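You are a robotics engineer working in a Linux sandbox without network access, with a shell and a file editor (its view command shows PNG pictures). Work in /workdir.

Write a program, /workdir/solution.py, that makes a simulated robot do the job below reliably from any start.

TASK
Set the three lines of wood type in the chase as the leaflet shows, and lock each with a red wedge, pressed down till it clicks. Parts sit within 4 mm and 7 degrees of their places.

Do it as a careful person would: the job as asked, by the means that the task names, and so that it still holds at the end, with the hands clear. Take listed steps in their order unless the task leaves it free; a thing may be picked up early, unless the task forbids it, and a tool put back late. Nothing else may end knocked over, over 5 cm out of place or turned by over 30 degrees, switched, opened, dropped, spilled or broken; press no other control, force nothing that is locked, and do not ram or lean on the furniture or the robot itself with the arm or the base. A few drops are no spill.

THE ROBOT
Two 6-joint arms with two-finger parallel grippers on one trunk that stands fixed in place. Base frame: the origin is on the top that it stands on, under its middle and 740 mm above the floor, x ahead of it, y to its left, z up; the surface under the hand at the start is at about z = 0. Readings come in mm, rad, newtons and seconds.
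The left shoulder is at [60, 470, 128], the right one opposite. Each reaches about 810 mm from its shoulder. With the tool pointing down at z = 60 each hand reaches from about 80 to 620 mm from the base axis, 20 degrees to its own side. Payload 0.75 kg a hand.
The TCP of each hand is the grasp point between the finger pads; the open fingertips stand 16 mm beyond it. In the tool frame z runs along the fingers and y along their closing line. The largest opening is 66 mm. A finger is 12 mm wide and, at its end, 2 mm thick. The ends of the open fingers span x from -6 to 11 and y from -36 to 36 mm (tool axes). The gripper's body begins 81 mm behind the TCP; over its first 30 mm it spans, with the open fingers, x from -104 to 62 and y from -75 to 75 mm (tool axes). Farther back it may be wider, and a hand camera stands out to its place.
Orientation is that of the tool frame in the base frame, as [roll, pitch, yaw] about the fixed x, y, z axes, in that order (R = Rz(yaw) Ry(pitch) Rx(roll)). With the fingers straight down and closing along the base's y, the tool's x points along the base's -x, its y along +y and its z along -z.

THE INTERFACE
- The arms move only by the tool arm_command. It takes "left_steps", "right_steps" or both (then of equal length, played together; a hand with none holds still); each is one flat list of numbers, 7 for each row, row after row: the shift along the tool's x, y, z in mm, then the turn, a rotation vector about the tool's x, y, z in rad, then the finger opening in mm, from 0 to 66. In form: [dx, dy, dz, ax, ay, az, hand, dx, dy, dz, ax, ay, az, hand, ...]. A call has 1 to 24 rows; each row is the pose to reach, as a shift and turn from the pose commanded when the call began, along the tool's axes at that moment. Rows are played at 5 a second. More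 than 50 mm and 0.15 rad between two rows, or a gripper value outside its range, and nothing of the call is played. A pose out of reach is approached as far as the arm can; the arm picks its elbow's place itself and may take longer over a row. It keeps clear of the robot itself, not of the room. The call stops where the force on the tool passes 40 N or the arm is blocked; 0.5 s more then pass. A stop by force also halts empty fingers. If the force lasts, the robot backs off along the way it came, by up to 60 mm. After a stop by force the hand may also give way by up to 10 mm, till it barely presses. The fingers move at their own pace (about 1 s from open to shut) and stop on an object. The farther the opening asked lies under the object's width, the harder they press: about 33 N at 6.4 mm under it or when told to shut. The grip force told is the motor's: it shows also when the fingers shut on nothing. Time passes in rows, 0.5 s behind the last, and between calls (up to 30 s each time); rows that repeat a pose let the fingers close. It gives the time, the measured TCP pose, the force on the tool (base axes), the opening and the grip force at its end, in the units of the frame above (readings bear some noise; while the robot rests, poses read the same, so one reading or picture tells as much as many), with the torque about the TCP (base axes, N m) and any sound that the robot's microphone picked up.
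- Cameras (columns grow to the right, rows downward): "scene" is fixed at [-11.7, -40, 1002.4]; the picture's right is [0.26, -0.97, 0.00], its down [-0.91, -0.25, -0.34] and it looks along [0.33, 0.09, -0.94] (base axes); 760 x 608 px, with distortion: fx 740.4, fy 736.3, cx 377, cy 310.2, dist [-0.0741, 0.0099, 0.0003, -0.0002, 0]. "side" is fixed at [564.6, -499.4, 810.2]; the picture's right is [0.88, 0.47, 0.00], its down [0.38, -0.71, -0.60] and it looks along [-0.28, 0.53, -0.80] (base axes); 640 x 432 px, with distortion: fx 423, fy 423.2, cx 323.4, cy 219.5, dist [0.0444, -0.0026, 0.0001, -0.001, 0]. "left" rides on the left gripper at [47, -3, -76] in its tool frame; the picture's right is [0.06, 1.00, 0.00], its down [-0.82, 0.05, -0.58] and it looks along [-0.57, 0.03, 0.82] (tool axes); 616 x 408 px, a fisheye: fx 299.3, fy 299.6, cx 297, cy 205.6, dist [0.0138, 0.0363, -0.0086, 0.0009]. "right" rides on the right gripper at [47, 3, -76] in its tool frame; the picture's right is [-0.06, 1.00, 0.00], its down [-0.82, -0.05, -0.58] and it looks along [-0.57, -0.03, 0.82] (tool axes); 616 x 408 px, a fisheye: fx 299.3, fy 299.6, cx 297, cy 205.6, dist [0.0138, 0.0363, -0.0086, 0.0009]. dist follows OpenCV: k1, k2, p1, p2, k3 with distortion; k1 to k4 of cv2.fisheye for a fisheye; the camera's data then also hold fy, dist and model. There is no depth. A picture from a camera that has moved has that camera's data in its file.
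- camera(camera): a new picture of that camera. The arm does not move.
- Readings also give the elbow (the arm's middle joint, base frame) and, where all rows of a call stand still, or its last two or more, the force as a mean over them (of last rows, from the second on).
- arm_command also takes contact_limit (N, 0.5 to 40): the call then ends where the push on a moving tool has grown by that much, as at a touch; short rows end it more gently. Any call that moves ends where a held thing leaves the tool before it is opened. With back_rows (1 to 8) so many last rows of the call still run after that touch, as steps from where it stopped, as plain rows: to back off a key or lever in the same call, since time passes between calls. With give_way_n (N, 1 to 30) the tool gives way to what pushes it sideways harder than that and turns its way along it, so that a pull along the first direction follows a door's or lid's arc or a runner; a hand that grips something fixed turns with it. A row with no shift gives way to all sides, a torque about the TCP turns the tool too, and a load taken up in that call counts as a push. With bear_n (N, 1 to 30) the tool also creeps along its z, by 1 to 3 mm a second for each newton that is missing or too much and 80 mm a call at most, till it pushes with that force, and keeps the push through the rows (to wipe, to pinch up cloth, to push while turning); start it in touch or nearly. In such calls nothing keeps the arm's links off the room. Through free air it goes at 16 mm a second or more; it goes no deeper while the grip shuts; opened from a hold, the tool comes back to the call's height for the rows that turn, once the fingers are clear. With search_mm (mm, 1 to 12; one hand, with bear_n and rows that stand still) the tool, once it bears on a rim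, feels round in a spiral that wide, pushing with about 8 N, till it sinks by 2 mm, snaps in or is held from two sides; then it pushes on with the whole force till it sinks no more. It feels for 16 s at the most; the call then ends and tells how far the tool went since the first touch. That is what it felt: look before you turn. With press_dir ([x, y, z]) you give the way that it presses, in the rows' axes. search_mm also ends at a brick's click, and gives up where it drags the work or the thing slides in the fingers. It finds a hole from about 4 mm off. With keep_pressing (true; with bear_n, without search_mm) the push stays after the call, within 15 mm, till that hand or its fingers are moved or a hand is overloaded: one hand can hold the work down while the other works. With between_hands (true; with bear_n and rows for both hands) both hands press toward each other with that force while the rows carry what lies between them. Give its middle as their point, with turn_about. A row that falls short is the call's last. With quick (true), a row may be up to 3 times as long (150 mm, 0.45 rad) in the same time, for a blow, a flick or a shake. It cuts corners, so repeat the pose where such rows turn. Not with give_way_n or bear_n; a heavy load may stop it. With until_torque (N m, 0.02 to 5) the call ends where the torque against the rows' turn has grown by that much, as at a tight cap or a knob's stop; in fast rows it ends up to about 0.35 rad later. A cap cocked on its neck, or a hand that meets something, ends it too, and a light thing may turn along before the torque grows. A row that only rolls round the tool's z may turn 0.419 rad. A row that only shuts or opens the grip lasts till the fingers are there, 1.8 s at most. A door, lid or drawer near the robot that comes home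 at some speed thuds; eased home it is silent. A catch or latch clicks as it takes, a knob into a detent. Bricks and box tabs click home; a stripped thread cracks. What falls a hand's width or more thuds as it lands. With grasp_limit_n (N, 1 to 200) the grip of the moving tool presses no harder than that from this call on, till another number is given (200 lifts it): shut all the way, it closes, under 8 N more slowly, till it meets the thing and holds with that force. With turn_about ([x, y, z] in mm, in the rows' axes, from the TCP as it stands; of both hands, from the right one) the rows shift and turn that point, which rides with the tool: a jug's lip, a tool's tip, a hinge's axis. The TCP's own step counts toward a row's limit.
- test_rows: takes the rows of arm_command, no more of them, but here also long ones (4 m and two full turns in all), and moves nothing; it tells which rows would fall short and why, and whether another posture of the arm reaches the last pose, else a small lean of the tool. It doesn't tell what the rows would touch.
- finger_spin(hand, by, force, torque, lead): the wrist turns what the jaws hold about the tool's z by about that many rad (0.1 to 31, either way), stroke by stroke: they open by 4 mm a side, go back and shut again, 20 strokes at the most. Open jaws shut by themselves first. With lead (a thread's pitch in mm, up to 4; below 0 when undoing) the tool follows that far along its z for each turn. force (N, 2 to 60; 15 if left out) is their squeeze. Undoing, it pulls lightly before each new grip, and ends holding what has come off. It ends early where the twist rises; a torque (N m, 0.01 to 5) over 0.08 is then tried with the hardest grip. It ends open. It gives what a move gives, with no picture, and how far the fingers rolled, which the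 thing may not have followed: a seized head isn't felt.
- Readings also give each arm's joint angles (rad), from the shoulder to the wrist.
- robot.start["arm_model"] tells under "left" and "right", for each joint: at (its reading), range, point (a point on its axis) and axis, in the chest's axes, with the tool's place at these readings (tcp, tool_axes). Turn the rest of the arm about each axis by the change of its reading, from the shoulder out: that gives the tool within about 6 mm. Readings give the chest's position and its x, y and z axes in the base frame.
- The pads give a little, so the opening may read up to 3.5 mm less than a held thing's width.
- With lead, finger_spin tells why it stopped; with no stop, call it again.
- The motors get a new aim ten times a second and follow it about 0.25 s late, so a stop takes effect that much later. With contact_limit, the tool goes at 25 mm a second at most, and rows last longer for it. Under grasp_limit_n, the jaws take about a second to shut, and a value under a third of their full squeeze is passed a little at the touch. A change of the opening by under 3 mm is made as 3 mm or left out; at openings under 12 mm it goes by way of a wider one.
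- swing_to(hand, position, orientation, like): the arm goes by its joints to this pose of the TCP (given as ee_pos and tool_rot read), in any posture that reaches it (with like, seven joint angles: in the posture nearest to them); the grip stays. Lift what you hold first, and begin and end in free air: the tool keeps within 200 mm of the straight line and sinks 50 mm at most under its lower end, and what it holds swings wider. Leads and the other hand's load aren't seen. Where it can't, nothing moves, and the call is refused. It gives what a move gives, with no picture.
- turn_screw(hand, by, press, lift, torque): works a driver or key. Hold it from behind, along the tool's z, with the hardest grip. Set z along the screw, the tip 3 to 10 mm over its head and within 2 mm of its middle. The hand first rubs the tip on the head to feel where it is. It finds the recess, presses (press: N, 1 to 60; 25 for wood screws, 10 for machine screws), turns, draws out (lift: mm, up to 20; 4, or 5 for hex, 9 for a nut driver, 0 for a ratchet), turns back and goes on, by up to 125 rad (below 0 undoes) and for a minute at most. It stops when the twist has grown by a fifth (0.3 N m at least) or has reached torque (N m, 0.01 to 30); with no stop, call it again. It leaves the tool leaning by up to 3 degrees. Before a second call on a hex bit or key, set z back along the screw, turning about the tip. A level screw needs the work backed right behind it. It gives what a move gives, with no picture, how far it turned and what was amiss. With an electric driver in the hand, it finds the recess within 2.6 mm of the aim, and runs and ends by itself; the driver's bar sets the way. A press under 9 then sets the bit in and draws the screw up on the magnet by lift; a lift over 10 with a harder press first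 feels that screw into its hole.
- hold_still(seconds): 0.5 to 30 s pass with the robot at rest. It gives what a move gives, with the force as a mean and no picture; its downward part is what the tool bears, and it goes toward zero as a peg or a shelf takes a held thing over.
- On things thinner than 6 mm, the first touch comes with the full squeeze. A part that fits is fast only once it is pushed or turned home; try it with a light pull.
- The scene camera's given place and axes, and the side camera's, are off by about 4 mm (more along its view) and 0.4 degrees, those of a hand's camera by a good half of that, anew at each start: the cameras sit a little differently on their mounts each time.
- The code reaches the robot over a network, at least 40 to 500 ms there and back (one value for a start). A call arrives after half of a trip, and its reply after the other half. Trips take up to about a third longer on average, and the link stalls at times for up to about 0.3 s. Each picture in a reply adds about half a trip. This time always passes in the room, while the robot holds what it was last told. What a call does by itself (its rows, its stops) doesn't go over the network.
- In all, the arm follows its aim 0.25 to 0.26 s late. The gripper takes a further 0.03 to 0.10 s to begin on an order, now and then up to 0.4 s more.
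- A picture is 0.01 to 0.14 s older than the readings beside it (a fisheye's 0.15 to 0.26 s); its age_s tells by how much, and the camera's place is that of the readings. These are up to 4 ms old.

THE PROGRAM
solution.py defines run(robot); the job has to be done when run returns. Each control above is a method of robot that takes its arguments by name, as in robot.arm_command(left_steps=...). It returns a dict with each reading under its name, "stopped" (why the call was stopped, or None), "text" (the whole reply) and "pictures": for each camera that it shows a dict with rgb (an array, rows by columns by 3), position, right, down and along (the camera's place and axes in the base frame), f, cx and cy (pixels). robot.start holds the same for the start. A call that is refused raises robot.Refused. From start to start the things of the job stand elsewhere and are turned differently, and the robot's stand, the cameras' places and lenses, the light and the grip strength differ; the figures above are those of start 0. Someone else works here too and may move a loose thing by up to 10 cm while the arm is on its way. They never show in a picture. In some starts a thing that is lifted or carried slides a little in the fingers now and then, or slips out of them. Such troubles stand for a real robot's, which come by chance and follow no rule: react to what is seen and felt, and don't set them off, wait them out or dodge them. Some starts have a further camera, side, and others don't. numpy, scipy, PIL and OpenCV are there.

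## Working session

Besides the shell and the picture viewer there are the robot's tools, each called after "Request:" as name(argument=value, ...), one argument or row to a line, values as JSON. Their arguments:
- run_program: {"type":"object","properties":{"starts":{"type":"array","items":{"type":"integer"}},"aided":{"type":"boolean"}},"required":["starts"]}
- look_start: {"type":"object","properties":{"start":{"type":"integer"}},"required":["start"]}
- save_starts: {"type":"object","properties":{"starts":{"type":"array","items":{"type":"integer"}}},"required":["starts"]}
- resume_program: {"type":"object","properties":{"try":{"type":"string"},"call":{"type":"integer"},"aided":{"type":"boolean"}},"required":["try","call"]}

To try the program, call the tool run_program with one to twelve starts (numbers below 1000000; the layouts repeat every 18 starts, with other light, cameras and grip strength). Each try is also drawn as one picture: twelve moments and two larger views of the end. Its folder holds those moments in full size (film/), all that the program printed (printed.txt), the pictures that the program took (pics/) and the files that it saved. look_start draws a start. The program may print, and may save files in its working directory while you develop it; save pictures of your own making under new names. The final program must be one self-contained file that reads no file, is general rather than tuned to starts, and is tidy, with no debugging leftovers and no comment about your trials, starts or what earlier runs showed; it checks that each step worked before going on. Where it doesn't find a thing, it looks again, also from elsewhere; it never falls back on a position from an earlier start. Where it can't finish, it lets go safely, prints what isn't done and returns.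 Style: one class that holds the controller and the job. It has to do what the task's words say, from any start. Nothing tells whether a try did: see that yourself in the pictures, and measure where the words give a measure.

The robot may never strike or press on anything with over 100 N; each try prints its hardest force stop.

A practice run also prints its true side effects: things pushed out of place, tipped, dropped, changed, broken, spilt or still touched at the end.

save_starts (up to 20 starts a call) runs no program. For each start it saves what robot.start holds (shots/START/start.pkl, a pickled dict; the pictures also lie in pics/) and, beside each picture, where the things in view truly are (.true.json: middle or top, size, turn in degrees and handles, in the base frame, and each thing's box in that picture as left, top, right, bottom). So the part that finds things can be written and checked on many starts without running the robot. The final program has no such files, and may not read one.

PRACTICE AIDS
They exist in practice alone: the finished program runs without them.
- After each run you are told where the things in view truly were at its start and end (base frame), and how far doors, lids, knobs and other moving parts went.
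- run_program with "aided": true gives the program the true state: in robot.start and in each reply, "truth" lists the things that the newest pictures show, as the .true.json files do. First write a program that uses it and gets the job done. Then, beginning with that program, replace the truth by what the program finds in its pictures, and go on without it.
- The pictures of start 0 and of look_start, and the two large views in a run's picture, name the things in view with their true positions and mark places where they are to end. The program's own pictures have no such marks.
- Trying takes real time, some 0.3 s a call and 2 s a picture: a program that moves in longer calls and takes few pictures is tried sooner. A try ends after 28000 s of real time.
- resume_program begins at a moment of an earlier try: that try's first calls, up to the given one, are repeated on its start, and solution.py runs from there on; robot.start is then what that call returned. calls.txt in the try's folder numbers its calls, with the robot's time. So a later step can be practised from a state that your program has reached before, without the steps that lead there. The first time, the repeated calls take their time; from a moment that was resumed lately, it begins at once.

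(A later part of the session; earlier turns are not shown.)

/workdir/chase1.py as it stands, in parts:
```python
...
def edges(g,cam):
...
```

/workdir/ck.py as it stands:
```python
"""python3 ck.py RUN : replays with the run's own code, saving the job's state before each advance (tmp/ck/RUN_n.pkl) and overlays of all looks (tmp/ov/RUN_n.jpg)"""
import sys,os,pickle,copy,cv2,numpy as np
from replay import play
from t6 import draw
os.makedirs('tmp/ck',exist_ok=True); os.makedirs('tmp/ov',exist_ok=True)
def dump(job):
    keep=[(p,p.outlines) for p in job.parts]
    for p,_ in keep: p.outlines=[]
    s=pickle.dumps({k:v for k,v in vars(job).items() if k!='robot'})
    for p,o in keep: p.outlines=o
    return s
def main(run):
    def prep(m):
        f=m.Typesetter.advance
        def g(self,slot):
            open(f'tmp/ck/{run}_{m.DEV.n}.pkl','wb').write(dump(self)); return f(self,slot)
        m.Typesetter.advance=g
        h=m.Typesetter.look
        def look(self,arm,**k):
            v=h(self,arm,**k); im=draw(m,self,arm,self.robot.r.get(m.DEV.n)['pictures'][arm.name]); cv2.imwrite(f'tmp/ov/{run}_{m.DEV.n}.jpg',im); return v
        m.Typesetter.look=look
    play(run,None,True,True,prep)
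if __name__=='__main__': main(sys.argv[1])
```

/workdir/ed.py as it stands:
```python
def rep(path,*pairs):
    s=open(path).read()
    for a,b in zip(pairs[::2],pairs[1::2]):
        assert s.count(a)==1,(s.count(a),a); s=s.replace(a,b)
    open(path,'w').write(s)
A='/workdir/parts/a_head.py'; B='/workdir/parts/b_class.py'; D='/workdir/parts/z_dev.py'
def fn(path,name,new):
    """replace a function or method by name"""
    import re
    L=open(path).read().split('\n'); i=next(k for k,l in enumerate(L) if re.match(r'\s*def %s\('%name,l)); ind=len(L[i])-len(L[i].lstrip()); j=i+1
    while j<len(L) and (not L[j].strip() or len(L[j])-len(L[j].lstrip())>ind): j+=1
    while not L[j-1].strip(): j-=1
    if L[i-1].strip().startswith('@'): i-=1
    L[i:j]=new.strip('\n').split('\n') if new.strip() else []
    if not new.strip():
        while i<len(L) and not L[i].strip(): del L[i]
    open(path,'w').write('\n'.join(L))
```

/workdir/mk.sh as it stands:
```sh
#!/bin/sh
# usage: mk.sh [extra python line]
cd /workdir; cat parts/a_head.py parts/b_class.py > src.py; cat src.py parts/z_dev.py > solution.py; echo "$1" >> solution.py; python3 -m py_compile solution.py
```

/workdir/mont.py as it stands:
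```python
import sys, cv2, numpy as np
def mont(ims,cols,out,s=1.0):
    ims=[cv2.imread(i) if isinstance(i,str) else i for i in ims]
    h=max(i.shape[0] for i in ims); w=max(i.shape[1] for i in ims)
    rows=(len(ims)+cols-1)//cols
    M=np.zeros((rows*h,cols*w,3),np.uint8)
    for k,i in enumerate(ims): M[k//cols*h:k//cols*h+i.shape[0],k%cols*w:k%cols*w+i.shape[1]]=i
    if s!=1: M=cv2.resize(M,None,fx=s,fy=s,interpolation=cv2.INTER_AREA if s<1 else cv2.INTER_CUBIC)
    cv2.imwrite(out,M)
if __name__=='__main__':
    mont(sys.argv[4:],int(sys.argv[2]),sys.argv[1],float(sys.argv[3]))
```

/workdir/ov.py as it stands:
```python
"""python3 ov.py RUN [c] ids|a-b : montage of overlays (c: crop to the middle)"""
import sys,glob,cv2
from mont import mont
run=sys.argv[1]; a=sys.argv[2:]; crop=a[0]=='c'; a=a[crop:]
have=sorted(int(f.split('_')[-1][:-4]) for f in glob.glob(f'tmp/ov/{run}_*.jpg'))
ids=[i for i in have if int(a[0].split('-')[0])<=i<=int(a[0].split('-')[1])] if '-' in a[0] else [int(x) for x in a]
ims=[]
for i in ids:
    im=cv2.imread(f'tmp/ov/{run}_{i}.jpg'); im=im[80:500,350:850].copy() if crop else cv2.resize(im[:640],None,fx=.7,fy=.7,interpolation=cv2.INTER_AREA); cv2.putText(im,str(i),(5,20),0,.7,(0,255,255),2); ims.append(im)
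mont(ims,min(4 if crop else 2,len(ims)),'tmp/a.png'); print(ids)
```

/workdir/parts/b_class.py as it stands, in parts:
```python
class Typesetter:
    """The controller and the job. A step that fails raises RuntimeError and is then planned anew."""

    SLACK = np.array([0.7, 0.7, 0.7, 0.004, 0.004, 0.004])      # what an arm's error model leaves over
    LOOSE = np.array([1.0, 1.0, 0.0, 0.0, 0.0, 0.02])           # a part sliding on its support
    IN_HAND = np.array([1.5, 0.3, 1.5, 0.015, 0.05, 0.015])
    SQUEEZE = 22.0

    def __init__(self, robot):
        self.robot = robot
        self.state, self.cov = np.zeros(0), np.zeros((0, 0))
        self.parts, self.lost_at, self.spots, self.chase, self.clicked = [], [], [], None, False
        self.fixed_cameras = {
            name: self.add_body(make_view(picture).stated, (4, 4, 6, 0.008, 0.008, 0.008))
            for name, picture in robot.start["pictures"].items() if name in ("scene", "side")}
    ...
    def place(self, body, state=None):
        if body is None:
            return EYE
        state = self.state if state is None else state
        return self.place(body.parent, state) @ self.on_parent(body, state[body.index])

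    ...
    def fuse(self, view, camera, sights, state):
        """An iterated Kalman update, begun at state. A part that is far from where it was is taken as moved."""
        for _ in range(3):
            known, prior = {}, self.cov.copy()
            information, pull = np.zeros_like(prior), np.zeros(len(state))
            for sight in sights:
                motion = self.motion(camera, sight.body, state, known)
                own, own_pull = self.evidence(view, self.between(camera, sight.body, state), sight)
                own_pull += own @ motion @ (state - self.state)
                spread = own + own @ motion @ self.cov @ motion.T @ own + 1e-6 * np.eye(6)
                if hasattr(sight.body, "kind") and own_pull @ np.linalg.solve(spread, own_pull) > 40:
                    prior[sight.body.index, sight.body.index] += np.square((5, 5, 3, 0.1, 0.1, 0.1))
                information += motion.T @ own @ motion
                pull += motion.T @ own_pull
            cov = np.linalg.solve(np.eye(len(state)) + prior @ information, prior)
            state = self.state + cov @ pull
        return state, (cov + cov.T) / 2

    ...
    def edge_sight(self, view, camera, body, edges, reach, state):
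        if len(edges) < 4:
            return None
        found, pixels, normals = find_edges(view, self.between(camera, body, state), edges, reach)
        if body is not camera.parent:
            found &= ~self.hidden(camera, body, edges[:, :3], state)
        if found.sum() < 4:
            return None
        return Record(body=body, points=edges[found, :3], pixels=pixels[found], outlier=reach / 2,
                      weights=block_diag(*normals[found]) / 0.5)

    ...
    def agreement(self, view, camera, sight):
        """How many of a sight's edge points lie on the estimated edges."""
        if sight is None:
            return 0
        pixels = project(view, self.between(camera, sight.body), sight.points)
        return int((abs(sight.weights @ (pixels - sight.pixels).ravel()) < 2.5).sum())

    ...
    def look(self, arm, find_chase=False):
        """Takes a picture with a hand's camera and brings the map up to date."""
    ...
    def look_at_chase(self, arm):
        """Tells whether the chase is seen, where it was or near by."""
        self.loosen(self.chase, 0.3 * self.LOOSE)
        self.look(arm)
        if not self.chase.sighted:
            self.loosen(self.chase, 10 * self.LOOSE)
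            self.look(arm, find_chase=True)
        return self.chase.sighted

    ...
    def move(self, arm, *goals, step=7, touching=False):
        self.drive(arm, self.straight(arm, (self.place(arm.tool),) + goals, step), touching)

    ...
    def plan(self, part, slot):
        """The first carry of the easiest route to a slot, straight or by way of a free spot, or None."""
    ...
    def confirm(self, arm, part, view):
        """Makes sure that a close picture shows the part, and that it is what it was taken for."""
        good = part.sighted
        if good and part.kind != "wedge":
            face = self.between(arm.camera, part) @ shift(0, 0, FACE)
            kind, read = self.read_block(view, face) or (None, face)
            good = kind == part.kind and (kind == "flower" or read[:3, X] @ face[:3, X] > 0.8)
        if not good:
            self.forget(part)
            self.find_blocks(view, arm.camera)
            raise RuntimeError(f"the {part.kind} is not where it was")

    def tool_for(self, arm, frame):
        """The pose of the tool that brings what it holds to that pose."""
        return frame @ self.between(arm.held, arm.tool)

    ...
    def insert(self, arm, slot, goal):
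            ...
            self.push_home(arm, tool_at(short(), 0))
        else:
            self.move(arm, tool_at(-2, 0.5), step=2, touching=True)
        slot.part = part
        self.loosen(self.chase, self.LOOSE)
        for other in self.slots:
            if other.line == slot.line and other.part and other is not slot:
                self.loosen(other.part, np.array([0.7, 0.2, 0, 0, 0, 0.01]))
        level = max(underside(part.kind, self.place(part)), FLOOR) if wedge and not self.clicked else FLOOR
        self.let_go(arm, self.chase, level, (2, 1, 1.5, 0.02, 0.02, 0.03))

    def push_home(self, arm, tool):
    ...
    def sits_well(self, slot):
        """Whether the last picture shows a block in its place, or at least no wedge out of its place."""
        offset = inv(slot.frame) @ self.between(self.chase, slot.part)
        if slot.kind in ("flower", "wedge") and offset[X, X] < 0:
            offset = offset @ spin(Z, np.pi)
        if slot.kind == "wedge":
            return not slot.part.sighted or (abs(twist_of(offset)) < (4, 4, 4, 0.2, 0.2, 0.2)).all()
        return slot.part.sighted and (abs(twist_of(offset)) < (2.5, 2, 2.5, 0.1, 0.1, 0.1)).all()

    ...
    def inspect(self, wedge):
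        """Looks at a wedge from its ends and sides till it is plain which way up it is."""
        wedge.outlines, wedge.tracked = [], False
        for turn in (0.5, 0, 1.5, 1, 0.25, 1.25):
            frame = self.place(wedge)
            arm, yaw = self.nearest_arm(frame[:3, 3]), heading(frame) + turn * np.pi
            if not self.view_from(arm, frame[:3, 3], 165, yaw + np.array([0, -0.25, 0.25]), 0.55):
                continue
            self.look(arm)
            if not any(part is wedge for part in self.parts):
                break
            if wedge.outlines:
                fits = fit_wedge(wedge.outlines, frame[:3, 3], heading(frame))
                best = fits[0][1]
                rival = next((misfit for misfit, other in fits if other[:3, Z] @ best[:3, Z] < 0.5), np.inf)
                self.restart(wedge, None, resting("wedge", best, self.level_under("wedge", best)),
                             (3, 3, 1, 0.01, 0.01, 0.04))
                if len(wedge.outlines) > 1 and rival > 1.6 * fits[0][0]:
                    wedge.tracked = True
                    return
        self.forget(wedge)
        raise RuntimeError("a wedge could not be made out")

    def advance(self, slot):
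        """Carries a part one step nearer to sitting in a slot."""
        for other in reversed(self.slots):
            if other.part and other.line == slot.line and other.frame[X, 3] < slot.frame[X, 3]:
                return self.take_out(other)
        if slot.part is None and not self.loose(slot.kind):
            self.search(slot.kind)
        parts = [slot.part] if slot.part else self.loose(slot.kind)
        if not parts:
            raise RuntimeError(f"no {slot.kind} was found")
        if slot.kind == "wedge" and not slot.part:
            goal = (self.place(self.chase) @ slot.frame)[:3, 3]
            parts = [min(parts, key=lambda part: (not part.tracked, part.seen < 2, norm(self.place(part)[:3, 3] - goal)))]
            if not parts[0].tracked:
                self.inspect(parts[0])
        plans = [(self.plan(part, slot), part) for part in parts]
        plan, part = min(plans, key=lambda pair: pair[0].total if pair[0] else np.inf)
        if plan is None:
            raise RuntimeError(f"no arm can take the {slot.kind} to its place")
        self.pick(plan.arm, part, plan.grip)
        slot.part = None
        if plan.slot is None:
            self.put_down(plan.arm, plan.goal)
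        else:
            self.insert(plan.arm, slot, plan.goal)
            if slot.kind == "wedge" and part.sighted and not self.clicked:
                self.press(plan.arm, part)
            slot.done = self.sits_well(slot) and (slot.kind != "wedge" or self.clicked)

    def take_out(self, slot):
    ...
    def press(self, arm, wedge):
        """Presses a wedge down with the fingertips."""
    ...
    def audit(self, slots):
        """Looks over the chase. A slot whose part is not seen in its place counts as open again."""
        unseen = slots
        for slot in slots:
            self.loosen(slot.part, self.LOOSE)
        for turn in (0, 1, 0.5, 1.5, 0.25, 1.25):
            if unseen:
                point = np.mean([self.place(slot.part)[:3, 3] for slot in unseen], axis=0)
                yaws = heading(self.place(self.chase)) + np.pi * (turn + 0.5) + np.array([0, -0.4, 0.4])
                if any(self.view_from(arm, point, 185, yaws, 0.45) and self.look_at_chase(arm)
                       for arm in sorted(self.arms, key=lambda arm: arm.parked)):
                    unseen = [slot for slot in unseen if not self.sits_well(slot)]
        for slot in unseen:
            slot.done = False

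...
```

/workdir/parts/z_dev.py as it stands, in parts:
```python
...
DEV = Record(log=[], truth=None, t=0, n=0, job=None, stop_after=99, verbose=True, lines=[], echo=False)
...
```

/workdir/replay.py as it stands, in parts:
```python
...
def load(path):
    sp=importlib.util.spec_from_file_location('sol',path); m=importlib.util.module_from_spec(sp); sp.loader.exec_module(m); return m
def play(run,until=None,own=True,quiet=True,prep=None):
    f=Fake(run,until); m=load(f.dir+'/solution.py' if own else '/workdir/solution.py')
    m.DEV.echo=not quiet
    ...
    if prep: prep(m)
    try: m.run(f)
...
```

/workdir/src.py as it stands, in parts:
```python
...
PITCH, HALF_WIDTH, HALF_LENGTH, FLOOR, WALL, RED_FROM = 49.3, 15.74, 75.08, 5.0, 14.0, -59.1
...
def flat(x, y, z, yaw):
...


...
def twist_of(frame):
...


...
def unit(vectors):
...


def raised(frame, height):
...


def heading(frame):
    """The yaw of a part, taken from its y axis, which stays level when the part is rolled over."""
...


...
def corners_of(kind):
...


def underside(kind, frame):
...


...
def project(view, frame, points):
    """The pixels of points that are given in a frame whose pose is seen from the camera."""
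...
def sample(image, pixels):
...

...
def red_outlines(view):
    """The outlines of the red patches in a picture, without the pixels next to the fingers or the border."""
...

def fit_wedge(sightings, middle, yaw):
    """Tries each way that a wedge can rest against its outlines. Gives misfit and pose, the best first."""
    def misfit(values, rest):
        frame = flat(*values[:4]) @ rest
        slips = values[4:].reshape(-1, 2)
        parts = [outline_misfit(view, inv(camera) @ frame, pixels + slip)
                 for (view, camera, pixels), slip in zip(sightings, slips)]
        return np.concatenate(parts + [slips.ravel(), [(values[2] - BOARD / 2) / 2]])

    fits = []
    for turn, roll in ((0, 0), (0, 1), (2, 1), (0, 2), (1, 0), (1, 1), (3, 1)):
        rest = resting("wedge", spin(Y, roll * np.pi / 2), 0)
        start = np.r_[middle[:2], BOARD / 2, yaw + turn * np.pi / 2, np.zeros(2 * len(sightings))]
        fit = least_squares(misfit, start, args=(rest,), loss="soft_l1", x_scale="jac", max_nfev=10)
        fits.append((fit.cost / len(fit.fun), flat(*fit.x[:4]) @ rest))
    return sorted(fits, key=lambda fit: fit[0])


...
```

View /workdir/tmp/a.png

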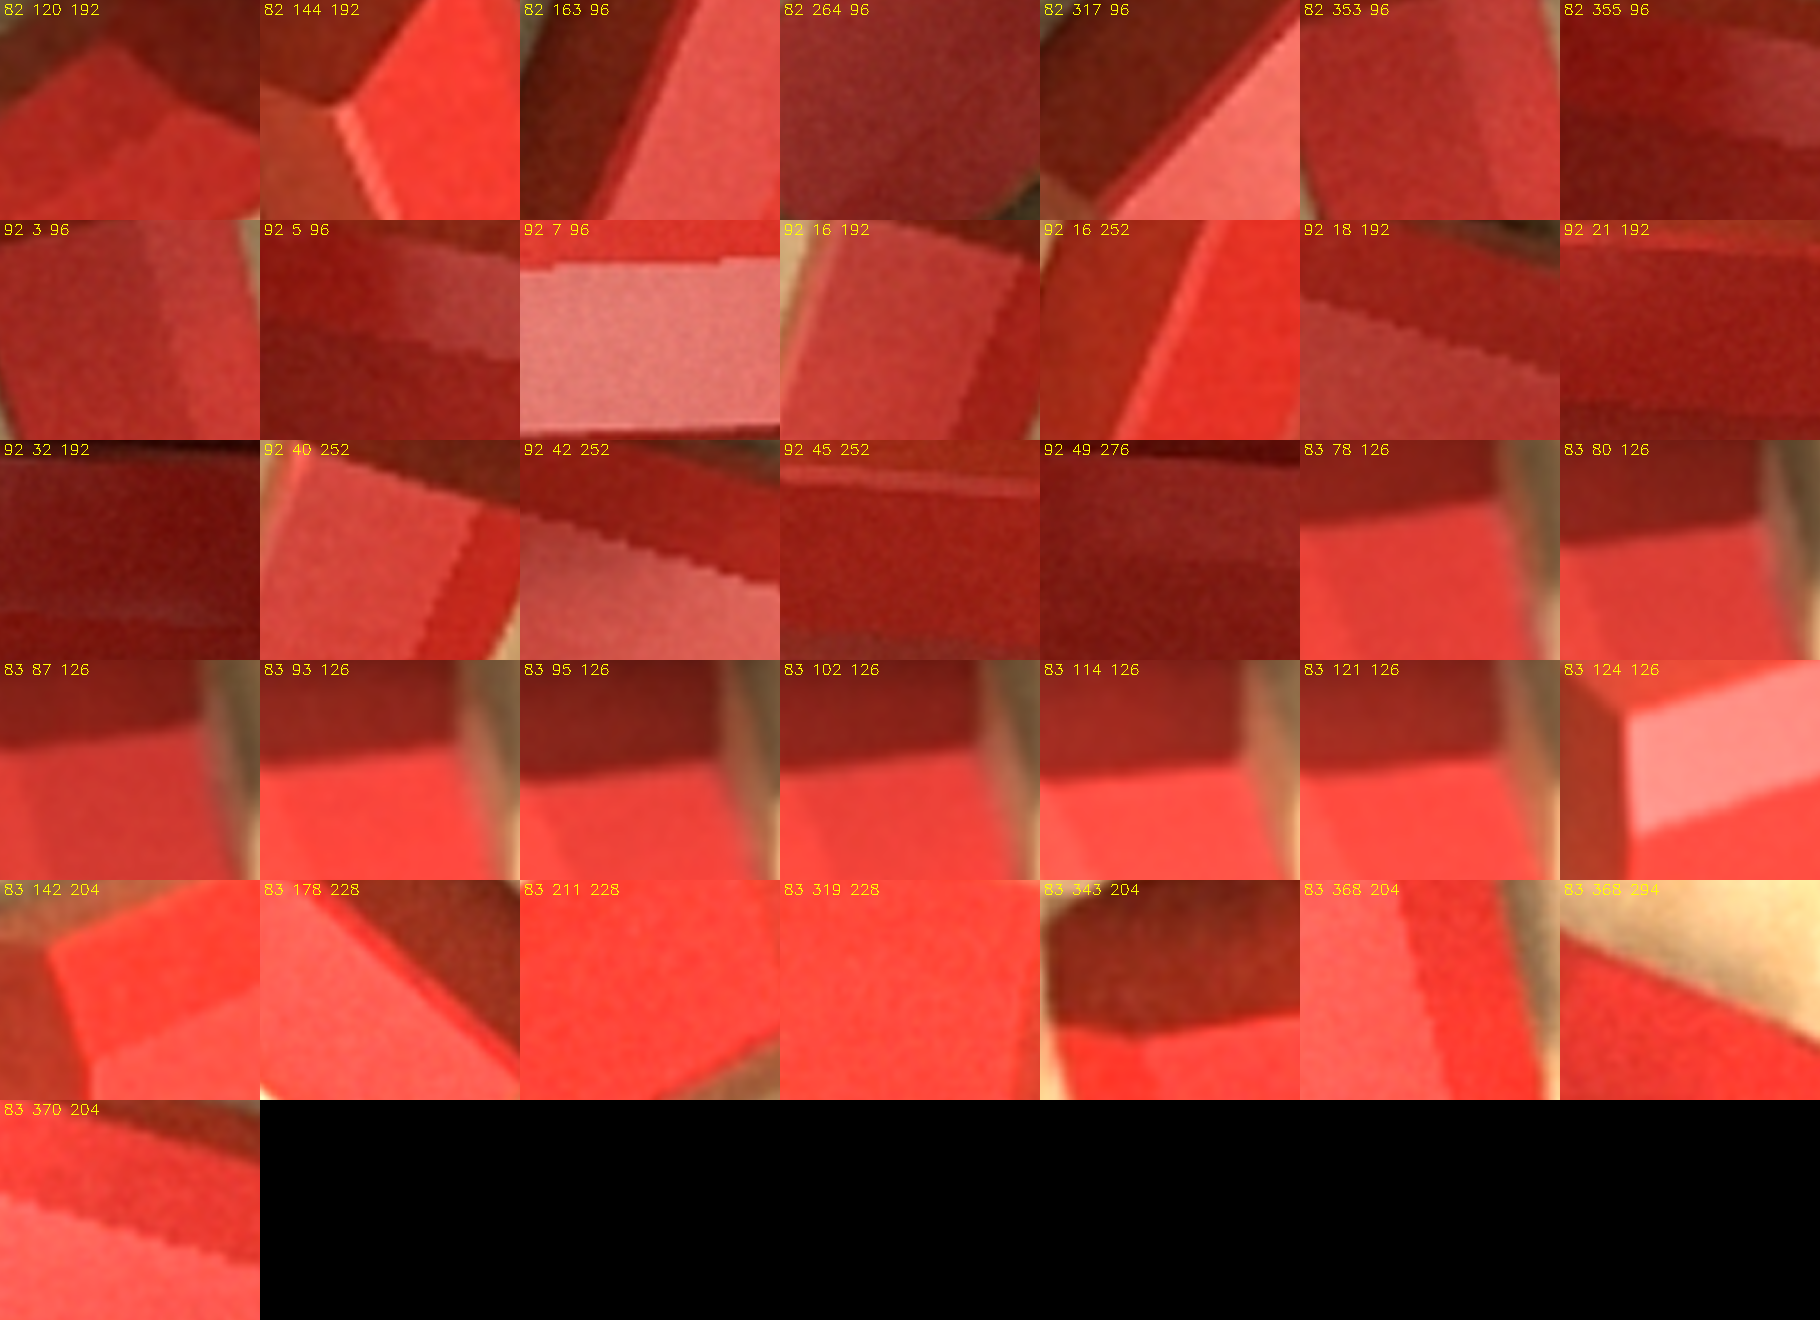

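```bash
cd /workdir && sed -i "s/if k!='robot'})/if k not in ('robot','prepare')})/" ck.py && rm tmp/a.png; time python3 ck.py 012_start3 | tail -1 && sed -i 's/im\[80:500,350:850\]/im[130:490,390:830]/' ov.py && python3 ov.py 012_start3 c 13 15 19 21 24 27 33 38 44 53 66 93
```

```text
[186 1258s] END done 19 cpu 95 troubles 1
[13, 15, 19, 21, 24, 27, 33, 38, 44, 53, 66, 93]
real	0m57.550s
user	1m35.216s
sys	0m0.355s
```

View /workdir/tmp/a.png

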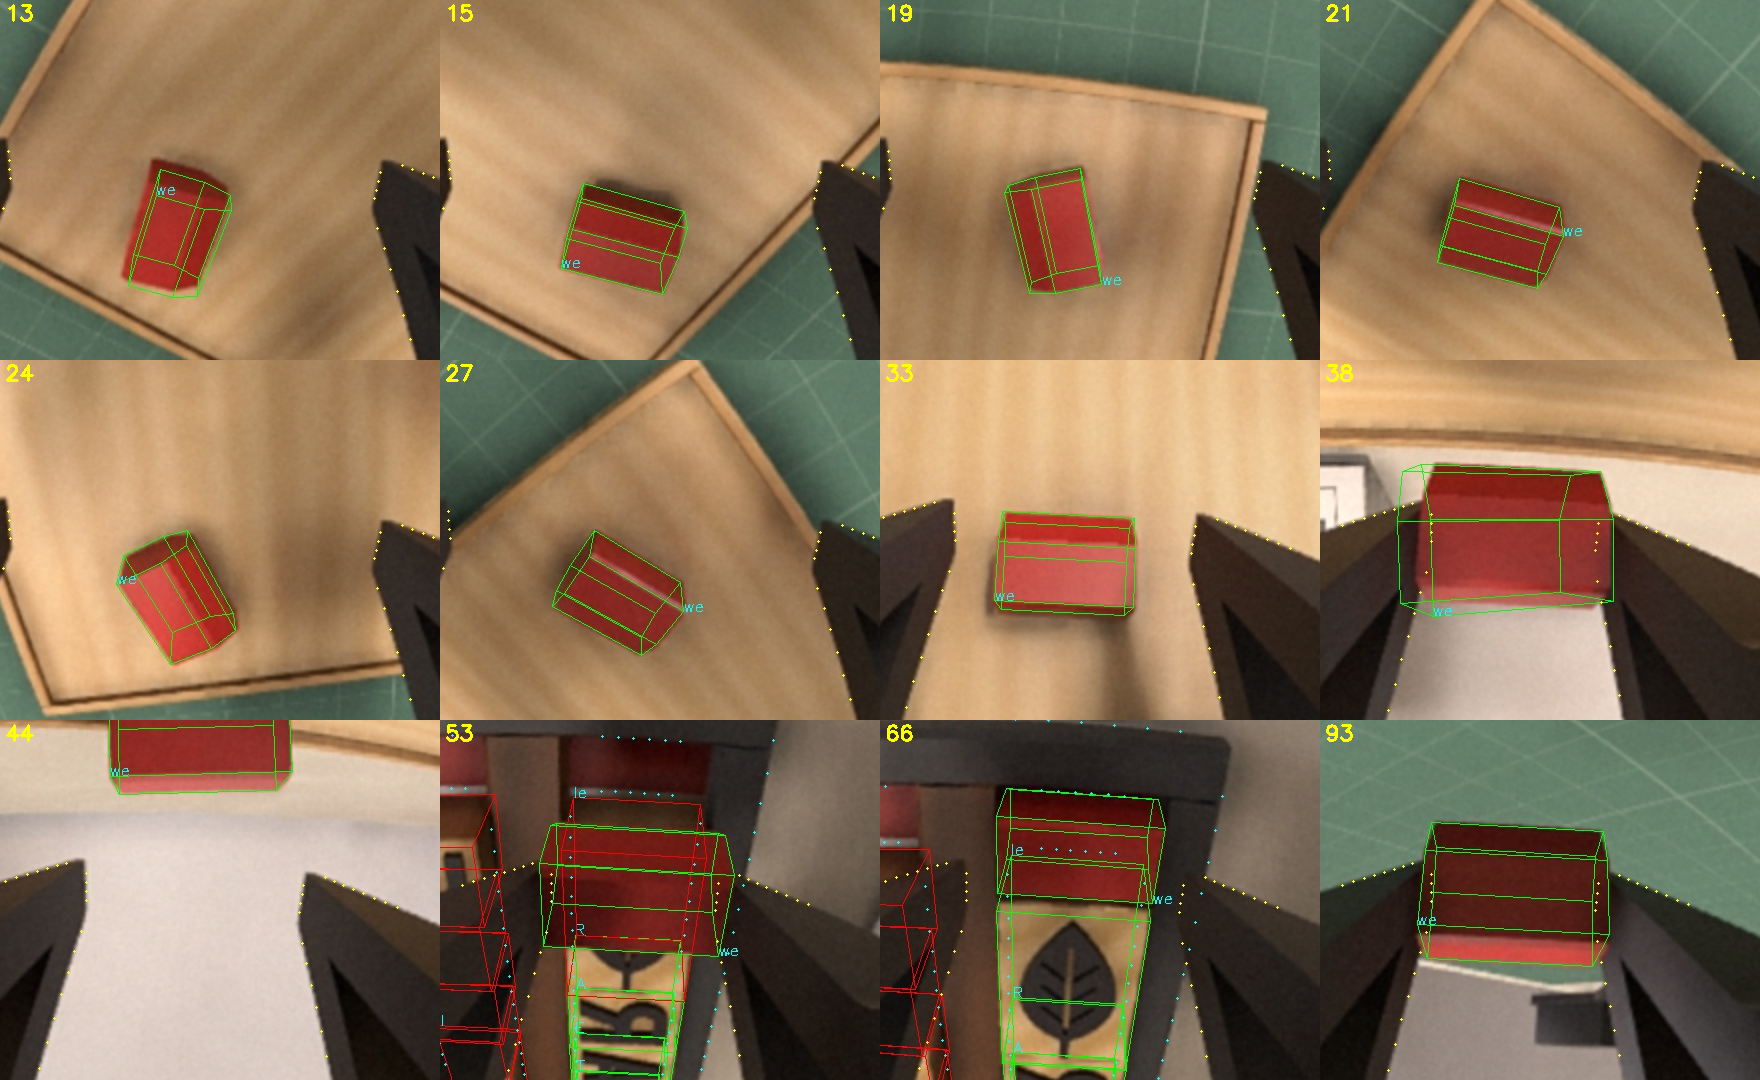

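```bash
cd /workdir && cat > t16.py <<'EOF'
import numpy as np,cv2,pickle
from replay import play
np.set_printoptions(precision=2,suppress=True,linewidth=200)
S=[]
def prep(m):
    f=m.fit_wedge
    def g(s,mid,yaw):
        r=f(s,mid,yaw)
        if len(s)>1: S.append((m.DEV.n,[({k:(x.astype('uint8') if k=='image' else x) for k,x in vars(v).items() if k!='wood'},c,p) for v,c,p in s],mid,yaw))
        print(m.DEV.n,len(s),' '.join('%.2f%s'%(c,np.round(F[:3,2]).astype(int)) for c,F in r)); return r
    m.fit_wedge=g
play('012_start3',131,True,True,prep)
pickle.dump(S,open('tmp/insp.pkl','wb'))
EOF
python3 t16.py
```

```text
13 1 0.16[-1  0  0] 0.29[1 0 0] 1.87[0 0 1] 2.19[ 0  0 -1] 4.30[ 0 -1  0] 4.37[0 1 0] 4.61[0 0 1]
15 2 0.18[-1  0  0] 0.25[1 0 0] 1.56[0 0 1] 1.67[ 0  0 -1] 4.22[0 1 0] 4.83[ 0 -1  0] 5.28[0 0 1]
19 3 0.25[-1  0  0] 0.28[1 0 0] 1.84[0 0 1] 2.01[ 0  0 -1] 4.62[ 0 -1  0] 4.78[0 1 0] 5.18[0 0 1]
21 4 0.23[-1  0  0] 0.26[1 0 0] 1.59[0 0 1] 1.69[ 0  0 -1] 4.84[ 0 -1  0] 4.86[0 1 0] 5.55[0 0 1]
24 4 0.21[-1  0  0] 0.25[1 0 0] 1.40[0 0 1] 1.50[ 0  0 -1] 2.47[1 1 0] 3.16[0 0 1] 3.29[ 0 -1  0]
27 4 0.21[-1  0  0] 0.26[1 0 0] 1.48[0 0 1] 1.56[ 0  0 -1] 2.78[1 1 0] 3.51[ 0 -1  0] 4.12[0 0 1]
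29 1 0.11[0 1 0] 0.36[ 0 -1  0] 2.04[0 0 1] 2.15[ 0  0 -1] 4.60[1 0 0] 5.10[0 0 1] 5.50[-1  0  0]
31 1 0.34[-1  0  0] 0.48[1 0 0] 1.90[0 0 1] 1.91[ 0  0 -1] 1.99[0 0 1] 3.20[1 0 0] 3.76[-1  0  0]
31 2 0.15[0 1 0] 0.28[ 0 -1  0] 1.52[0 0 1] 1.63[ 0  0 -1] 3.61[1 1 0] 5.11[-1  0  0] 6.06[0 0 1]
68 1 0.13[-1  0  0] 0.39[1 0 0] 1.91[ 0  0 -1] 2.01[0 0 1] 4.72[0 1 0] 4.78[ 0 -1  0] 4.88[0 0 1]
70 2 0.14[-1  0  0] 0.29[1 0 0] 1.54[0 0 1] 1.56[0 0 1] 1.61[ 0  0 -1] 3.55[ 0 -1  0] 3.70[0 1 0]
128 1 0.09[1 0 0] 0.38[-1  0  0] 0.44[-1  0  0] 1.81[0 0 1] 2.08[ 0  0 -1] 3.91[0 1 0] 4.57[0 0 1]
130 2 0.19[1 0 0] 0.30[-1  0  0] 0.73[-1  0  0] 1.39[0 0 1] 1.41[ 0  0 -1] 1.66[0 0 1] 2.76[1 1 0]
end
```

```bash
cd /workdir && cat > t17.py <<'EOF'
import numpy as np,cv2,pickle
from types import SimpleNamespace as R
from replay import load
m=load('/workdir/src.py'); from numpy.linalg import inv,norm
np.set_printoptions(precision=2,suppress=True,linewidth=200)
def streaks(view, frame):
    profile = m.corners_of("wedge")[[0,1,2,8,7,6]]*(1,0,1)
    eye=inv(frame)[:3,3]; total=0
    for a,b in zip(profile,np.roll(profile,1,0)):
        normal=m.unit(np.cross(b-a,(0,1,0))); normal*=np.sign(normal@a)
        if normal@m.unit(eye-a)>0.45:
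            trim=1.8*m.unit(b-a)
            pts=np.linspace(a+trim,b-trim,10)[:,None]+np.linspace((0,-10,0),(0,10,0),12)
            v=np.log(m.sample(view.image,m.project(view,frame,pts)).sum(2).mean(1)+20)
            total+=np.ptp(v)
    return total
def show(tag,s,mid,yaw):
    fits=m.fit_wedge(s,mid,yaw)[:4]
    print(tag,len(s),' '.join('%.2f/%.2f%s'%(c,np.mean([streaks(v,inv(cam)@F) for v,cam,p in s]),np.round(F[:3,2]).astype(int)) for c,F in fits))
def V(v):
    v=R(**v); v.image=v.image.astype('float32'); return v
for n,s,mid,yaw in pickle.load(open('tmp/insp.pkl','rb')): show(n,[(V(v),c,p) for v,c,p in s],mid,yaw)
D=sum((pickle.load(open(f'tmp/w_{r}.pkl','rb')) for r in ('008_start2','009_start2','008_start3')),[])
for d in D:
    v=V(d['view']); c=m.project(v,m.inv(d['cam'])@d['F'],(0,0,0))
    o=[o for o in m.red_outlines(v) if np.linalg.norm(o.middle-c)<25]
    if o: show((d['run'][-1],d['n'],np.round(d['F'][:3,2]).astype(int).tolist()),[(v,d['cam'],o[0].pixels)],d['F'][:3,3],m.heading(d['F']))
EOF
./mk.sh; python3 t17.py
```

```text
15 2 0.18/0.07[-1  0  0] 0.25/0.43[1 0 0] 1.56/0.41[0 0 1] 1.67/0.23[ 0  0 -1]
19 3 0.25/0.08[-1  0  0] 0.28/0.37[1 0 0] 1.84/0.51[0 0 1] 2.01/0.19[ 0  0 -1]
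21 4 0.23/0.23[-1  0  0] 0.26/0.46[1 0 0] 1.59/0.47[0 0 1] 1.69/0.32[ 0  0 -1]
24 4 0.21/0.25[-1  0  0] 0.25/0.49[1 0 0] 1.40/0.51[0 0 1] 1.50/0.43[ 0  0 -1]
27 4 0.21/0.27[-1  0  0] 0.26/0.46[1 0 0] 1.48/0.47[0 0 1] 1.56/0.31[ 0  0 -1]
31 2 0.15/0.22[0 1 0] 0.28/0.36[ 0 -1  0] 1.52/0.42[0 0 1] 1.63/0.41[ 0  0 -1]
70 2 0.14/0.06[-1  0  0] 0.29/0.47[1 0 0] 1.54/0.42[0 0 1] 1.56/0.40[0 0 1]
130 2 0.19/0.05[1 0 0] 0.30/0.29[-1  0  0] 0.73/0.30[-1  0  0] 1.39/0.27[0 0 1]
('2', 120, [-1, 1, 0]) 1 0.07/0.06[-1  1  0] 0.08/0.05[-1  1  0] 0.36/0.11[ 1 -1  0] 0.36/0.11[ 1 -1  0]
('2', 144, [-1, 1, 0]) 1 0.13/0.01[-1  1  0] 0.13/0.01[-1  1  0] 0.43/0.45[ 1 -1  0] 0.59/0.45[0 0 1]
('2', 163, [1, -1, 0]) 1 0.07/0.58[ 1 -1  0] 0.16/1.11[-1  1  0] 0.17/0.50[ 0  0 -1] 0.23/0.56[0 0 1]
('2', 264, [1, -1, 0]) 1 0.13/0.13[ 1 -1  0] 0.28/0.09[-1  1  0] 1.99/0.49[0 0 1] 2.61/0.12[ 0  0 -1]
('2', 317, [1, -1, 0]) 1 0.31/0.44[ 1 -1  0] 0.32/0.84[0 0 1] 0.45/1.14[-1  1  0] 0.52/0.34[0 0 1]
('2', 353, [1, -1, 0]) 1 0.12/0.08[ 1 -1  0] 0.40/0.20[-1  1  0] 1.95/0.04[ 0  0 -1] 2.05/0.49[0 0 1]
('2', 355, [1, -1, 0]) 1 0.13/0.08[ 1 -1  0] 0.19/0.45[-1  1  0] 0.30/0.08[ 1 -1  0] 0.99/0.65[ 0  0 -1]
('2', 3, [1, -1, 0]) 1 0.12/0.08[ 1 -1  0] 0.39/0.22[-1  1  0] 1.95/0.02[ 0  0 -1] 2.04/0.68[0 0 1]
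('2', 5, [1, -1, 0]) 1 0.11/0.05[ 1 -1  0] 0.18/0.42[-1  1  0] 0.98/0.56[ 0  0 -1] 1.08/0.63[0 0 1]
('2', 7, [1, -1, 0]) 1 0.11/0.04[ 1 -1  0] 0.19/0.38[-1  1  0] 1.52/0.18[ 0  0 -1] 1.55/0.03[0 0 1]
('2', 16, [-1, 1, 0]) 1 0.11/0.11[-1  1  0] 0.31/0.31[ 1 -1  0] 1.52/0.33[0 0 1] 1.78/0.22[ 0  0 -1]
('2', 16, [-1, 0, 0]) 1 0.13/0.50[0 0 1] 0.15/0.52[-1  0  0] 0.15/0.54[-1  0  0] 0.20/0.39[ 0  0 -1]
('2', 18, [-1, 1, 0]) 1 0.15/0.05[-1  1  0] 0.16/0.29[ 1 -1  0] 1.31/0.27[0 0 1] 1.65/0.29[ 0  0 -1]
('2', 21, [-1, 1, 0]) 1 0.10/0.15[-1  1  0] 0.25/0.32[ 1 -1  0] 1.02/0.23[ 0  0 -1] 1.10/0.19[0 0 1]
('2', 32, [1, -1, 0]) 1 0.12/0.06[ 1 -1  0] 0.24/0.31[-1  1  0] 1.19/0.33[ 0  0 -1] 1.41/0.42[0 0 1]
('2', 40, [-1, 0, 0]) 1 0.16/0.06[-1  0  0] 0.38/0.25[1 0 0] 0.45/0.06[-1  0  0] 1.51/0.24[0 0 1]
('2', 42, [-1, 0, 0]) 1 0.12/0.07[-1  0  0] 0.17/0.49[1 0 0] 1.42/0.50[0 0 1] 1.76/0.46[ 0  0 -1]
('2', 45, [-1, 1, 0]) 1 0.08/0.32[-1  1  0] 0.24/0.30[ 1 -1  0] 0.72/0.62[ 0  0 -1] 0.81/0.63[0 0 1]
('2', 49, [1, -1, 0]) 1 0.17/0.05[ 1 -1  0] 0.19/0.18[-1  1  0] 1.00/0.55[ 0  0 -1] 1.56/0.04[0 0 1]
('3', 78, [1, 0, 0]) 1 0.11/0.05[1 0 0] 0.43/0.09[-1  0  0] 1.39/0.09[0 0 1] 1.39/0.09[0 0 1]
('3', 80, [1, 0, 0]) 1 0.16/0.01[1 0 0] 0.50/0.09[-1  0  0] 1.35/0.09[0 0 1] 1.36/0.15[ 0  0 -1]
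('3', 87, [1, 0, 0]) 1 0.11/0.04[1 0 0] 0.38/0.09[-1  0  0] 1.35/0.08[0 0 1] 1.35/0.08[0 0 1]
('3', 93, [1, 0, 0]) 1 0.10/0.02[1 0 0] 0.36/0.09[-1  0  0] 1.10/0.12[ 0  0 -1] 1.13/0.10[0 0 1]
('3', 95, [1, 0, 0]) 1 0.16/0.01[1 0 0] 0.44/0.13[-1  0  0] 1.08/0.16[ 0  0 -1] 1.20/0.12[0 0 1]
('3', 102, [1, 0, 0]) 1 0.11/0.02[1 0 0] 0.39/0.09[-1  0  0] 1.22/0.13[ 0  0 -1] 1.22/0.08[0 0 1]
('3', 114, [1, 0, 0]) 1 0.19/0.01[1 0 0] 0.41/0.16[-1  0  0] 0.94/0.12[ 0  0 -1] 1.07/0.12[0 0 1]
('3', 121, [1, 0, 0]) 1 0.12/0.01[1 0 0] 0.35/0.16[-1  0  0] 0.89/0.15[ 0  0 -1] 1.01/0.10[0 0 1]
('3', 124, [1, 0, 0]) 1 0.16/0.07[1 0 0] 0.48/0.79[-1  0  0] 0.49/0.79[-1  0  0] 0.66/0.36[1 0 0]
('3', 142, [-1, 0, 0]) 1 0.21/0.03[-1  0  0] 0.47/0.15[1 0 0] 1.06/0.16[ 0  0 -1] 1.10/0.15[0 0 1]
('3', 178, [0, 1, 0]) 1 0.06/0.54[0 1 0] 0.18/0.52[0 0 1] 0.26/0.97[ 0 -1  0] 0.28/0.52[ 0  0 -1]
('3', 211, [0, 1, 0]) 1 0.42/0.04[0 1 0] 0.78/0.07[ 0 -1  0] 1.24/0.03[0 0 1] 1.60/0.08[ 0  0 -1]
('3', 319, [0, 1, 0]) 1 0.09/0.05[0 1 0] 0.41/0.05[ 0 -1  0] 1.77/0.42[0 0 1] 2.05/0.14[ 0  0 -1]
('3', 343, [-1, 0, 0]) 1 0.10/0.02[-1  0  0] 0.31/0.18[1 0 0] 1.41/0.16[0 0 1] 1.50/0.02[ 0  0 -1]
('3', 368, [-1, 0, 0]) 1 0.09/0.06[-1  0  0] 0.36/0.30[1 0 0] 1.93/0.23[0 0 1] 1.94/0.45[0 0 1]
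('3', 368, [0, -1, 0]) 1 0.10/0.08[0 1 0] 0.39/0.34[ 0 -1  0] 1.82/0.54[0 0 1] 2.13/0.02[ 0  0 -1]
('3', 370, [-1, 0, 0]) 1 0.13/0.06[-1  0  0] 0.17/0.68[1 0 0] 0.89/0.27[ 0  0 -1] 1.00/0.38[0 0 1]
```

```bash
cd /workdir && python3 - <<'EOF'
from ed import *
rep(A,'''def fit_wedge(sightings, middle, yaw):
    """Tries each way that a wedge can rest against its outlines. Gives misfit and pose, the best first."""''',
'''def shading_misfit(view, frame):
    """How much the light changes across the long faces of a wedge, where the model has no crease."""
    profile, eye, total = corners_of("wedge")[[0, 1, 2, 8, 7, 6]] * (1, 0, 1), inv(frame)[:3, 3], 0
    for start, end in zip(profile, np.roll(profile, 1, 0)):
        along = unit(end - start)
        if np.cross(along, (0, 1, 0)) @ unit(eye - start) > 0.45:
            points = np.linspace(start + 2.2 * along, end - 2.2 * along, 10)[:, None]
            colours = sample(view.image, project(view, frame, points + np.linspace((0, -10, 0), (0, 10, 0), 12)))
            total += np.ptp(np.log(colours.sum(2).mean(1) + 20))
    return total


def fit_wedge(sightings, middle, yaw):
    """Tries each way that a wedge can rest against its pictures. Gives misfit and pose, the best first."""''',
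'''        fits.append((fit.cost / len(fit.fun), flat(*fit.x[:4]) @ rest))
''','''        frame = flat(*fit.x[:4]) @ rest
        shading = np.mean([shading_misfit(view, inv(camera) @ frame) for view, camera, _ in sightings])
        fits.append((fit.cost / len(fit.fun) + 0.7 * shading, frame))
''')
rep(B,'''                if len(wedge.outlines) > 1 and rival > 1.6 * fits[0][0]:''','''                if len(wedge.outlines) > 1 and rival - fits[0][0] > 0.3 / len(wedge.outlines):''',
'''        return Record(body=body, points=edges[found, :3], pixels=pixels[found], outlier=reach / 2,
                      weights=block_diag(*normals[found]) / 0.5)''',
'''        noise, near = (3.0, reach / 4 + 1) if hasattr(body, "kind") else (0.5, reach / 4)
        return Record(body=body, points=edges[found, :3], pixels=pixels[found], outlier=near / noise,
                      weights=block_diag(*normals[found]) / noise)''',
'''        return int((abs(sight.weights @ (pixels - sight.pixels).ravel()) < 2.5).sum())''',
'''        return int((abs(sight.weights @ (pixels - sight.pixels).ravel()) < 1.6 * sight.outlier).sum())''',
'''                    prior[sight.body.index, sight.body.index] += np.square((5, 5, 3, 0.1, 0.1, 0.1))''',
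'''                    held = any(sight.body is arm.held for arm in self.arms)
                    prior[sight.body.index, sight.body.index] += np.square(3 * self.IN_HAND if held else self.MOVED)''',
'''    IN_HAND = np.array([1.5, 0.3, 1.5, 0.015, 0.05, 0.015])
''','''    MOVED = np.array([5.0, 5.0, 3.0, 0.1, 0.1, 0.1])            # a part that was knocked
    IN_HAND = np.array([1.5, 0.3, 1.5, 0.015, 0.05, 0.015])     # a part sliding between the fingers
''',
'''            if slot.kind == "wedge" and part.sighted and not self.clicked:
                self.press(plan.arm, part)
            slot.done = self.sits_well(slot) and (slot.kind != "wedge" or self.clicked)
''','''            if slot.kind == "wedge" and not self.clicked:
                self.press(plan.arm, part)
            slot.done = self.clicked if slot.kind == "wedge" else self.sits_well(slot)
''',
'''        """Whether the last picture shows a block in its place, or at least no wedge out of its place."""''',
'''        """Whether the last picture shows a slot's block in its place."""''',
'''        if slot.kind in ("flower", "wedge") and offset[X, X] < 0:''','''        if slot.kind == "flower" and offset[X, X] < 0:''',
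'''        if slot.kind == "wedge":
            return not slot.part.sighted or (abs(twist_of(offset)) < (4, 4, 4, 0.2, 0.2, 0.2)).all()
''','',
'''        """Looks over the chase. A slot whose part is not seen in its place counts as open again."""
        unseen = slots
        for slot in slots:
''','''        """Looks over the chase. A slot whose block is not seen in its place counts as open again."""
        unseen = [slot for slot in slots if slot.kind != "wedge"]
        for slot in unseen:
''',
'''        level = max(underside(part.kind, self.place(part)), FLOOR) if wedge and not self.clicked else FLOOR
''','''        level = max(underside(part.kind, self.place(part)), FLOOR) if wedge and not self.clicked else FLOOR
        part.tracked = not (wedge and self.clicked)
''',
'''        good = part.sighted
        if good and part.kind != "wedge":''','''        good = part.sighted or (part.kind == "wedge" and part.parent is self.chase)
        if good and part.kind != "wedge":''',
'''        self.look(arm)
        self.move(arm, self.tool_for(arm, raised(goal, 5)))''','''        self.look(arm)
        if any(norm(self.place(other)[:3, 3] - goal[:3, 3]) < 30 for other in self.parts if other is not part):
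            raise RuntimeError("a spot is no longer free")
        self.move(arm, self.tool_for(arm, raised(goal, 5)))''')
EOF
./mk.sh; sed -i 's/^def streaks.*/streaks=m.shading_misfit\ndef unused(view,frame):/' t17.py; python3 t17.py | head -22
```

```text
15 2 0.21/0.05[-1  0  0] 0.55/0.43[1 0 0] 1.79/0.32[0 0 1] 1.82/0.22[ 0  0 -1]
19 3 0.30/0.07[-1  0  0] 0.54/0.37[1 0 0] 2.11/0.14[ 0  0 -1] 2.19/0.50[0 0 1]
21 4 0.38/0.21[-1  0  0] 0.53/0.40[1 0 0] 1.87/0.26[ 0  0 -1] 1.92/0.46[0 0 1]
24 4 0.34/0.19[-1  0  0] 0.56/0.45[1 0 0] 1.74/0.49[0 0 1] 1.76/0.37[ 0  0 -1]
27 4 0.36/0.22[-1  0  0] 0.57/0.44[1 0 0] 1.73/0.24[ 0  0 -1] 1.79/0.44[0 0 1]
31 2 0.27/0.17[0 1 0] 0.51/0.32[ 0 -1  0] 1.78/0.37[0 0 1] 1.86/0.34[ 0  0 -1]
70 2 0.17/0.04[-1  0  0] 0.62/0.46[1 0 0] 1.80/0.27[ 0  0 -1] 1.81/0.38[0 0 1]
130 2 0.22/0.04[1 0 0] 0.50/0.28[-1  0  0] 0.94/0.29[-1  0  0] 1.56/0.21[ 0  0 -1]
('2', 120, [-1, 1, 0]) 1 0.11/0.05[-1  1  0] 0.12/0.06[-1  1  0] 0.44/0.11[ 1 -1  0] 0.44/0.11[ 1 -1  0]
('2', 144, [-1, 1, 0]) 1 0.14/0.01[-1  1  0] 0.14/0.01[-1  1  0] 0.70/0.38[ 1 -1  0] 0.78/0.18[ 0  0 -1]
('2', 163, [1, -1, 0]) 1 0.39/0.31[ 0  0 -1] 0.45/0.53[ 1 -1  0] 0.57/0.49[0 0 1] 0.90/1.06[-1  1  0]
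('2', 264, [1, -1, 0]) 1 0.21/0.12[ 1 -1  0] 0.33/0.07[-1  1  0] 2.31/0.45[0 0 1] 2.66/0.07[ 0  0 -1]
('2', 317, [1, -1, 0]) 1 0.51/0.29[ 1 -1  0] 0.68/0.23[0 0 1] 0.76/0.63[0 0 1] 1.15/0.83[ 0  0 -1]
('2', 353, [1, -1, 0]) 1 0.15/0.05[ 1 -1  0] 0.54/0.20[-1  1  0] 1.98/0.04[ 0  0 -1] 2.39/0.48[0 0 1]
('2', 355, [1, -1, 0]) 1 0.18/0.06[ 1 -1  0] 0.34/0.06[ 1 -1  0] 0.50/0.44[-1  1  0] 1.22/0.16[0 0 1]
('2', 3, [1, -1, 0]) 1 0.17/0.07[ 1 -1  0] 0.54/0.21[-1  1  0] 1.97/0.03[ 0  0 -1] 2.46/0.59[0 0 1]
('2', 5, [1, -1, 0]) 1 0.15/0.05[ 1 -1  0] 0.47/0.41[-1  1  0] 1.24/0.37[ 0  0 -1] 1.50/0.60[0 0 1]
('2', 7, [1, -1, 0]) 1 0.13/0.03[ 1 -1  0] 0.44/0.36[-1  1  0] 1.57/0.02[0 0 1] 1.62/0.14[ 0  0 -1]
('2', 16, [-1, 1, 0]) 1 0.19/0.12[-1  1  0] 0.51/0.29[ 1 -1  0] 1.74/0.32[0 0 1] 1.92/0.20[ 0  0 -1]
('2', 16, [-1, 0, 0]) 1 0.42/0.39[-1  0  0] 0.45/0.36[ 0  0 -1] 0.46/0.44[-1  0  0] 0.46/0.47[0 0 1]
('2', 18, [-1, 1, 0]) 1 0.17/0.04[-1  1  0] 0.36/0.29[ 1 -1  0] 1.43/0.18[0 0 1] 1.85/0.28[ 0  0 -1]
('2', 21, [-1, 1, 0]) 1 0.20/0.14[-1  1  0] 0.47/0.32[ 1 -1  0] 1.18/0.22[ 0  0 -1] 1.22/0.18[0 0 1]
```

```bash
cd /workdir && ./mk.sh && cp src.py tmp/src_v1.py
```

```text
(no output)
```

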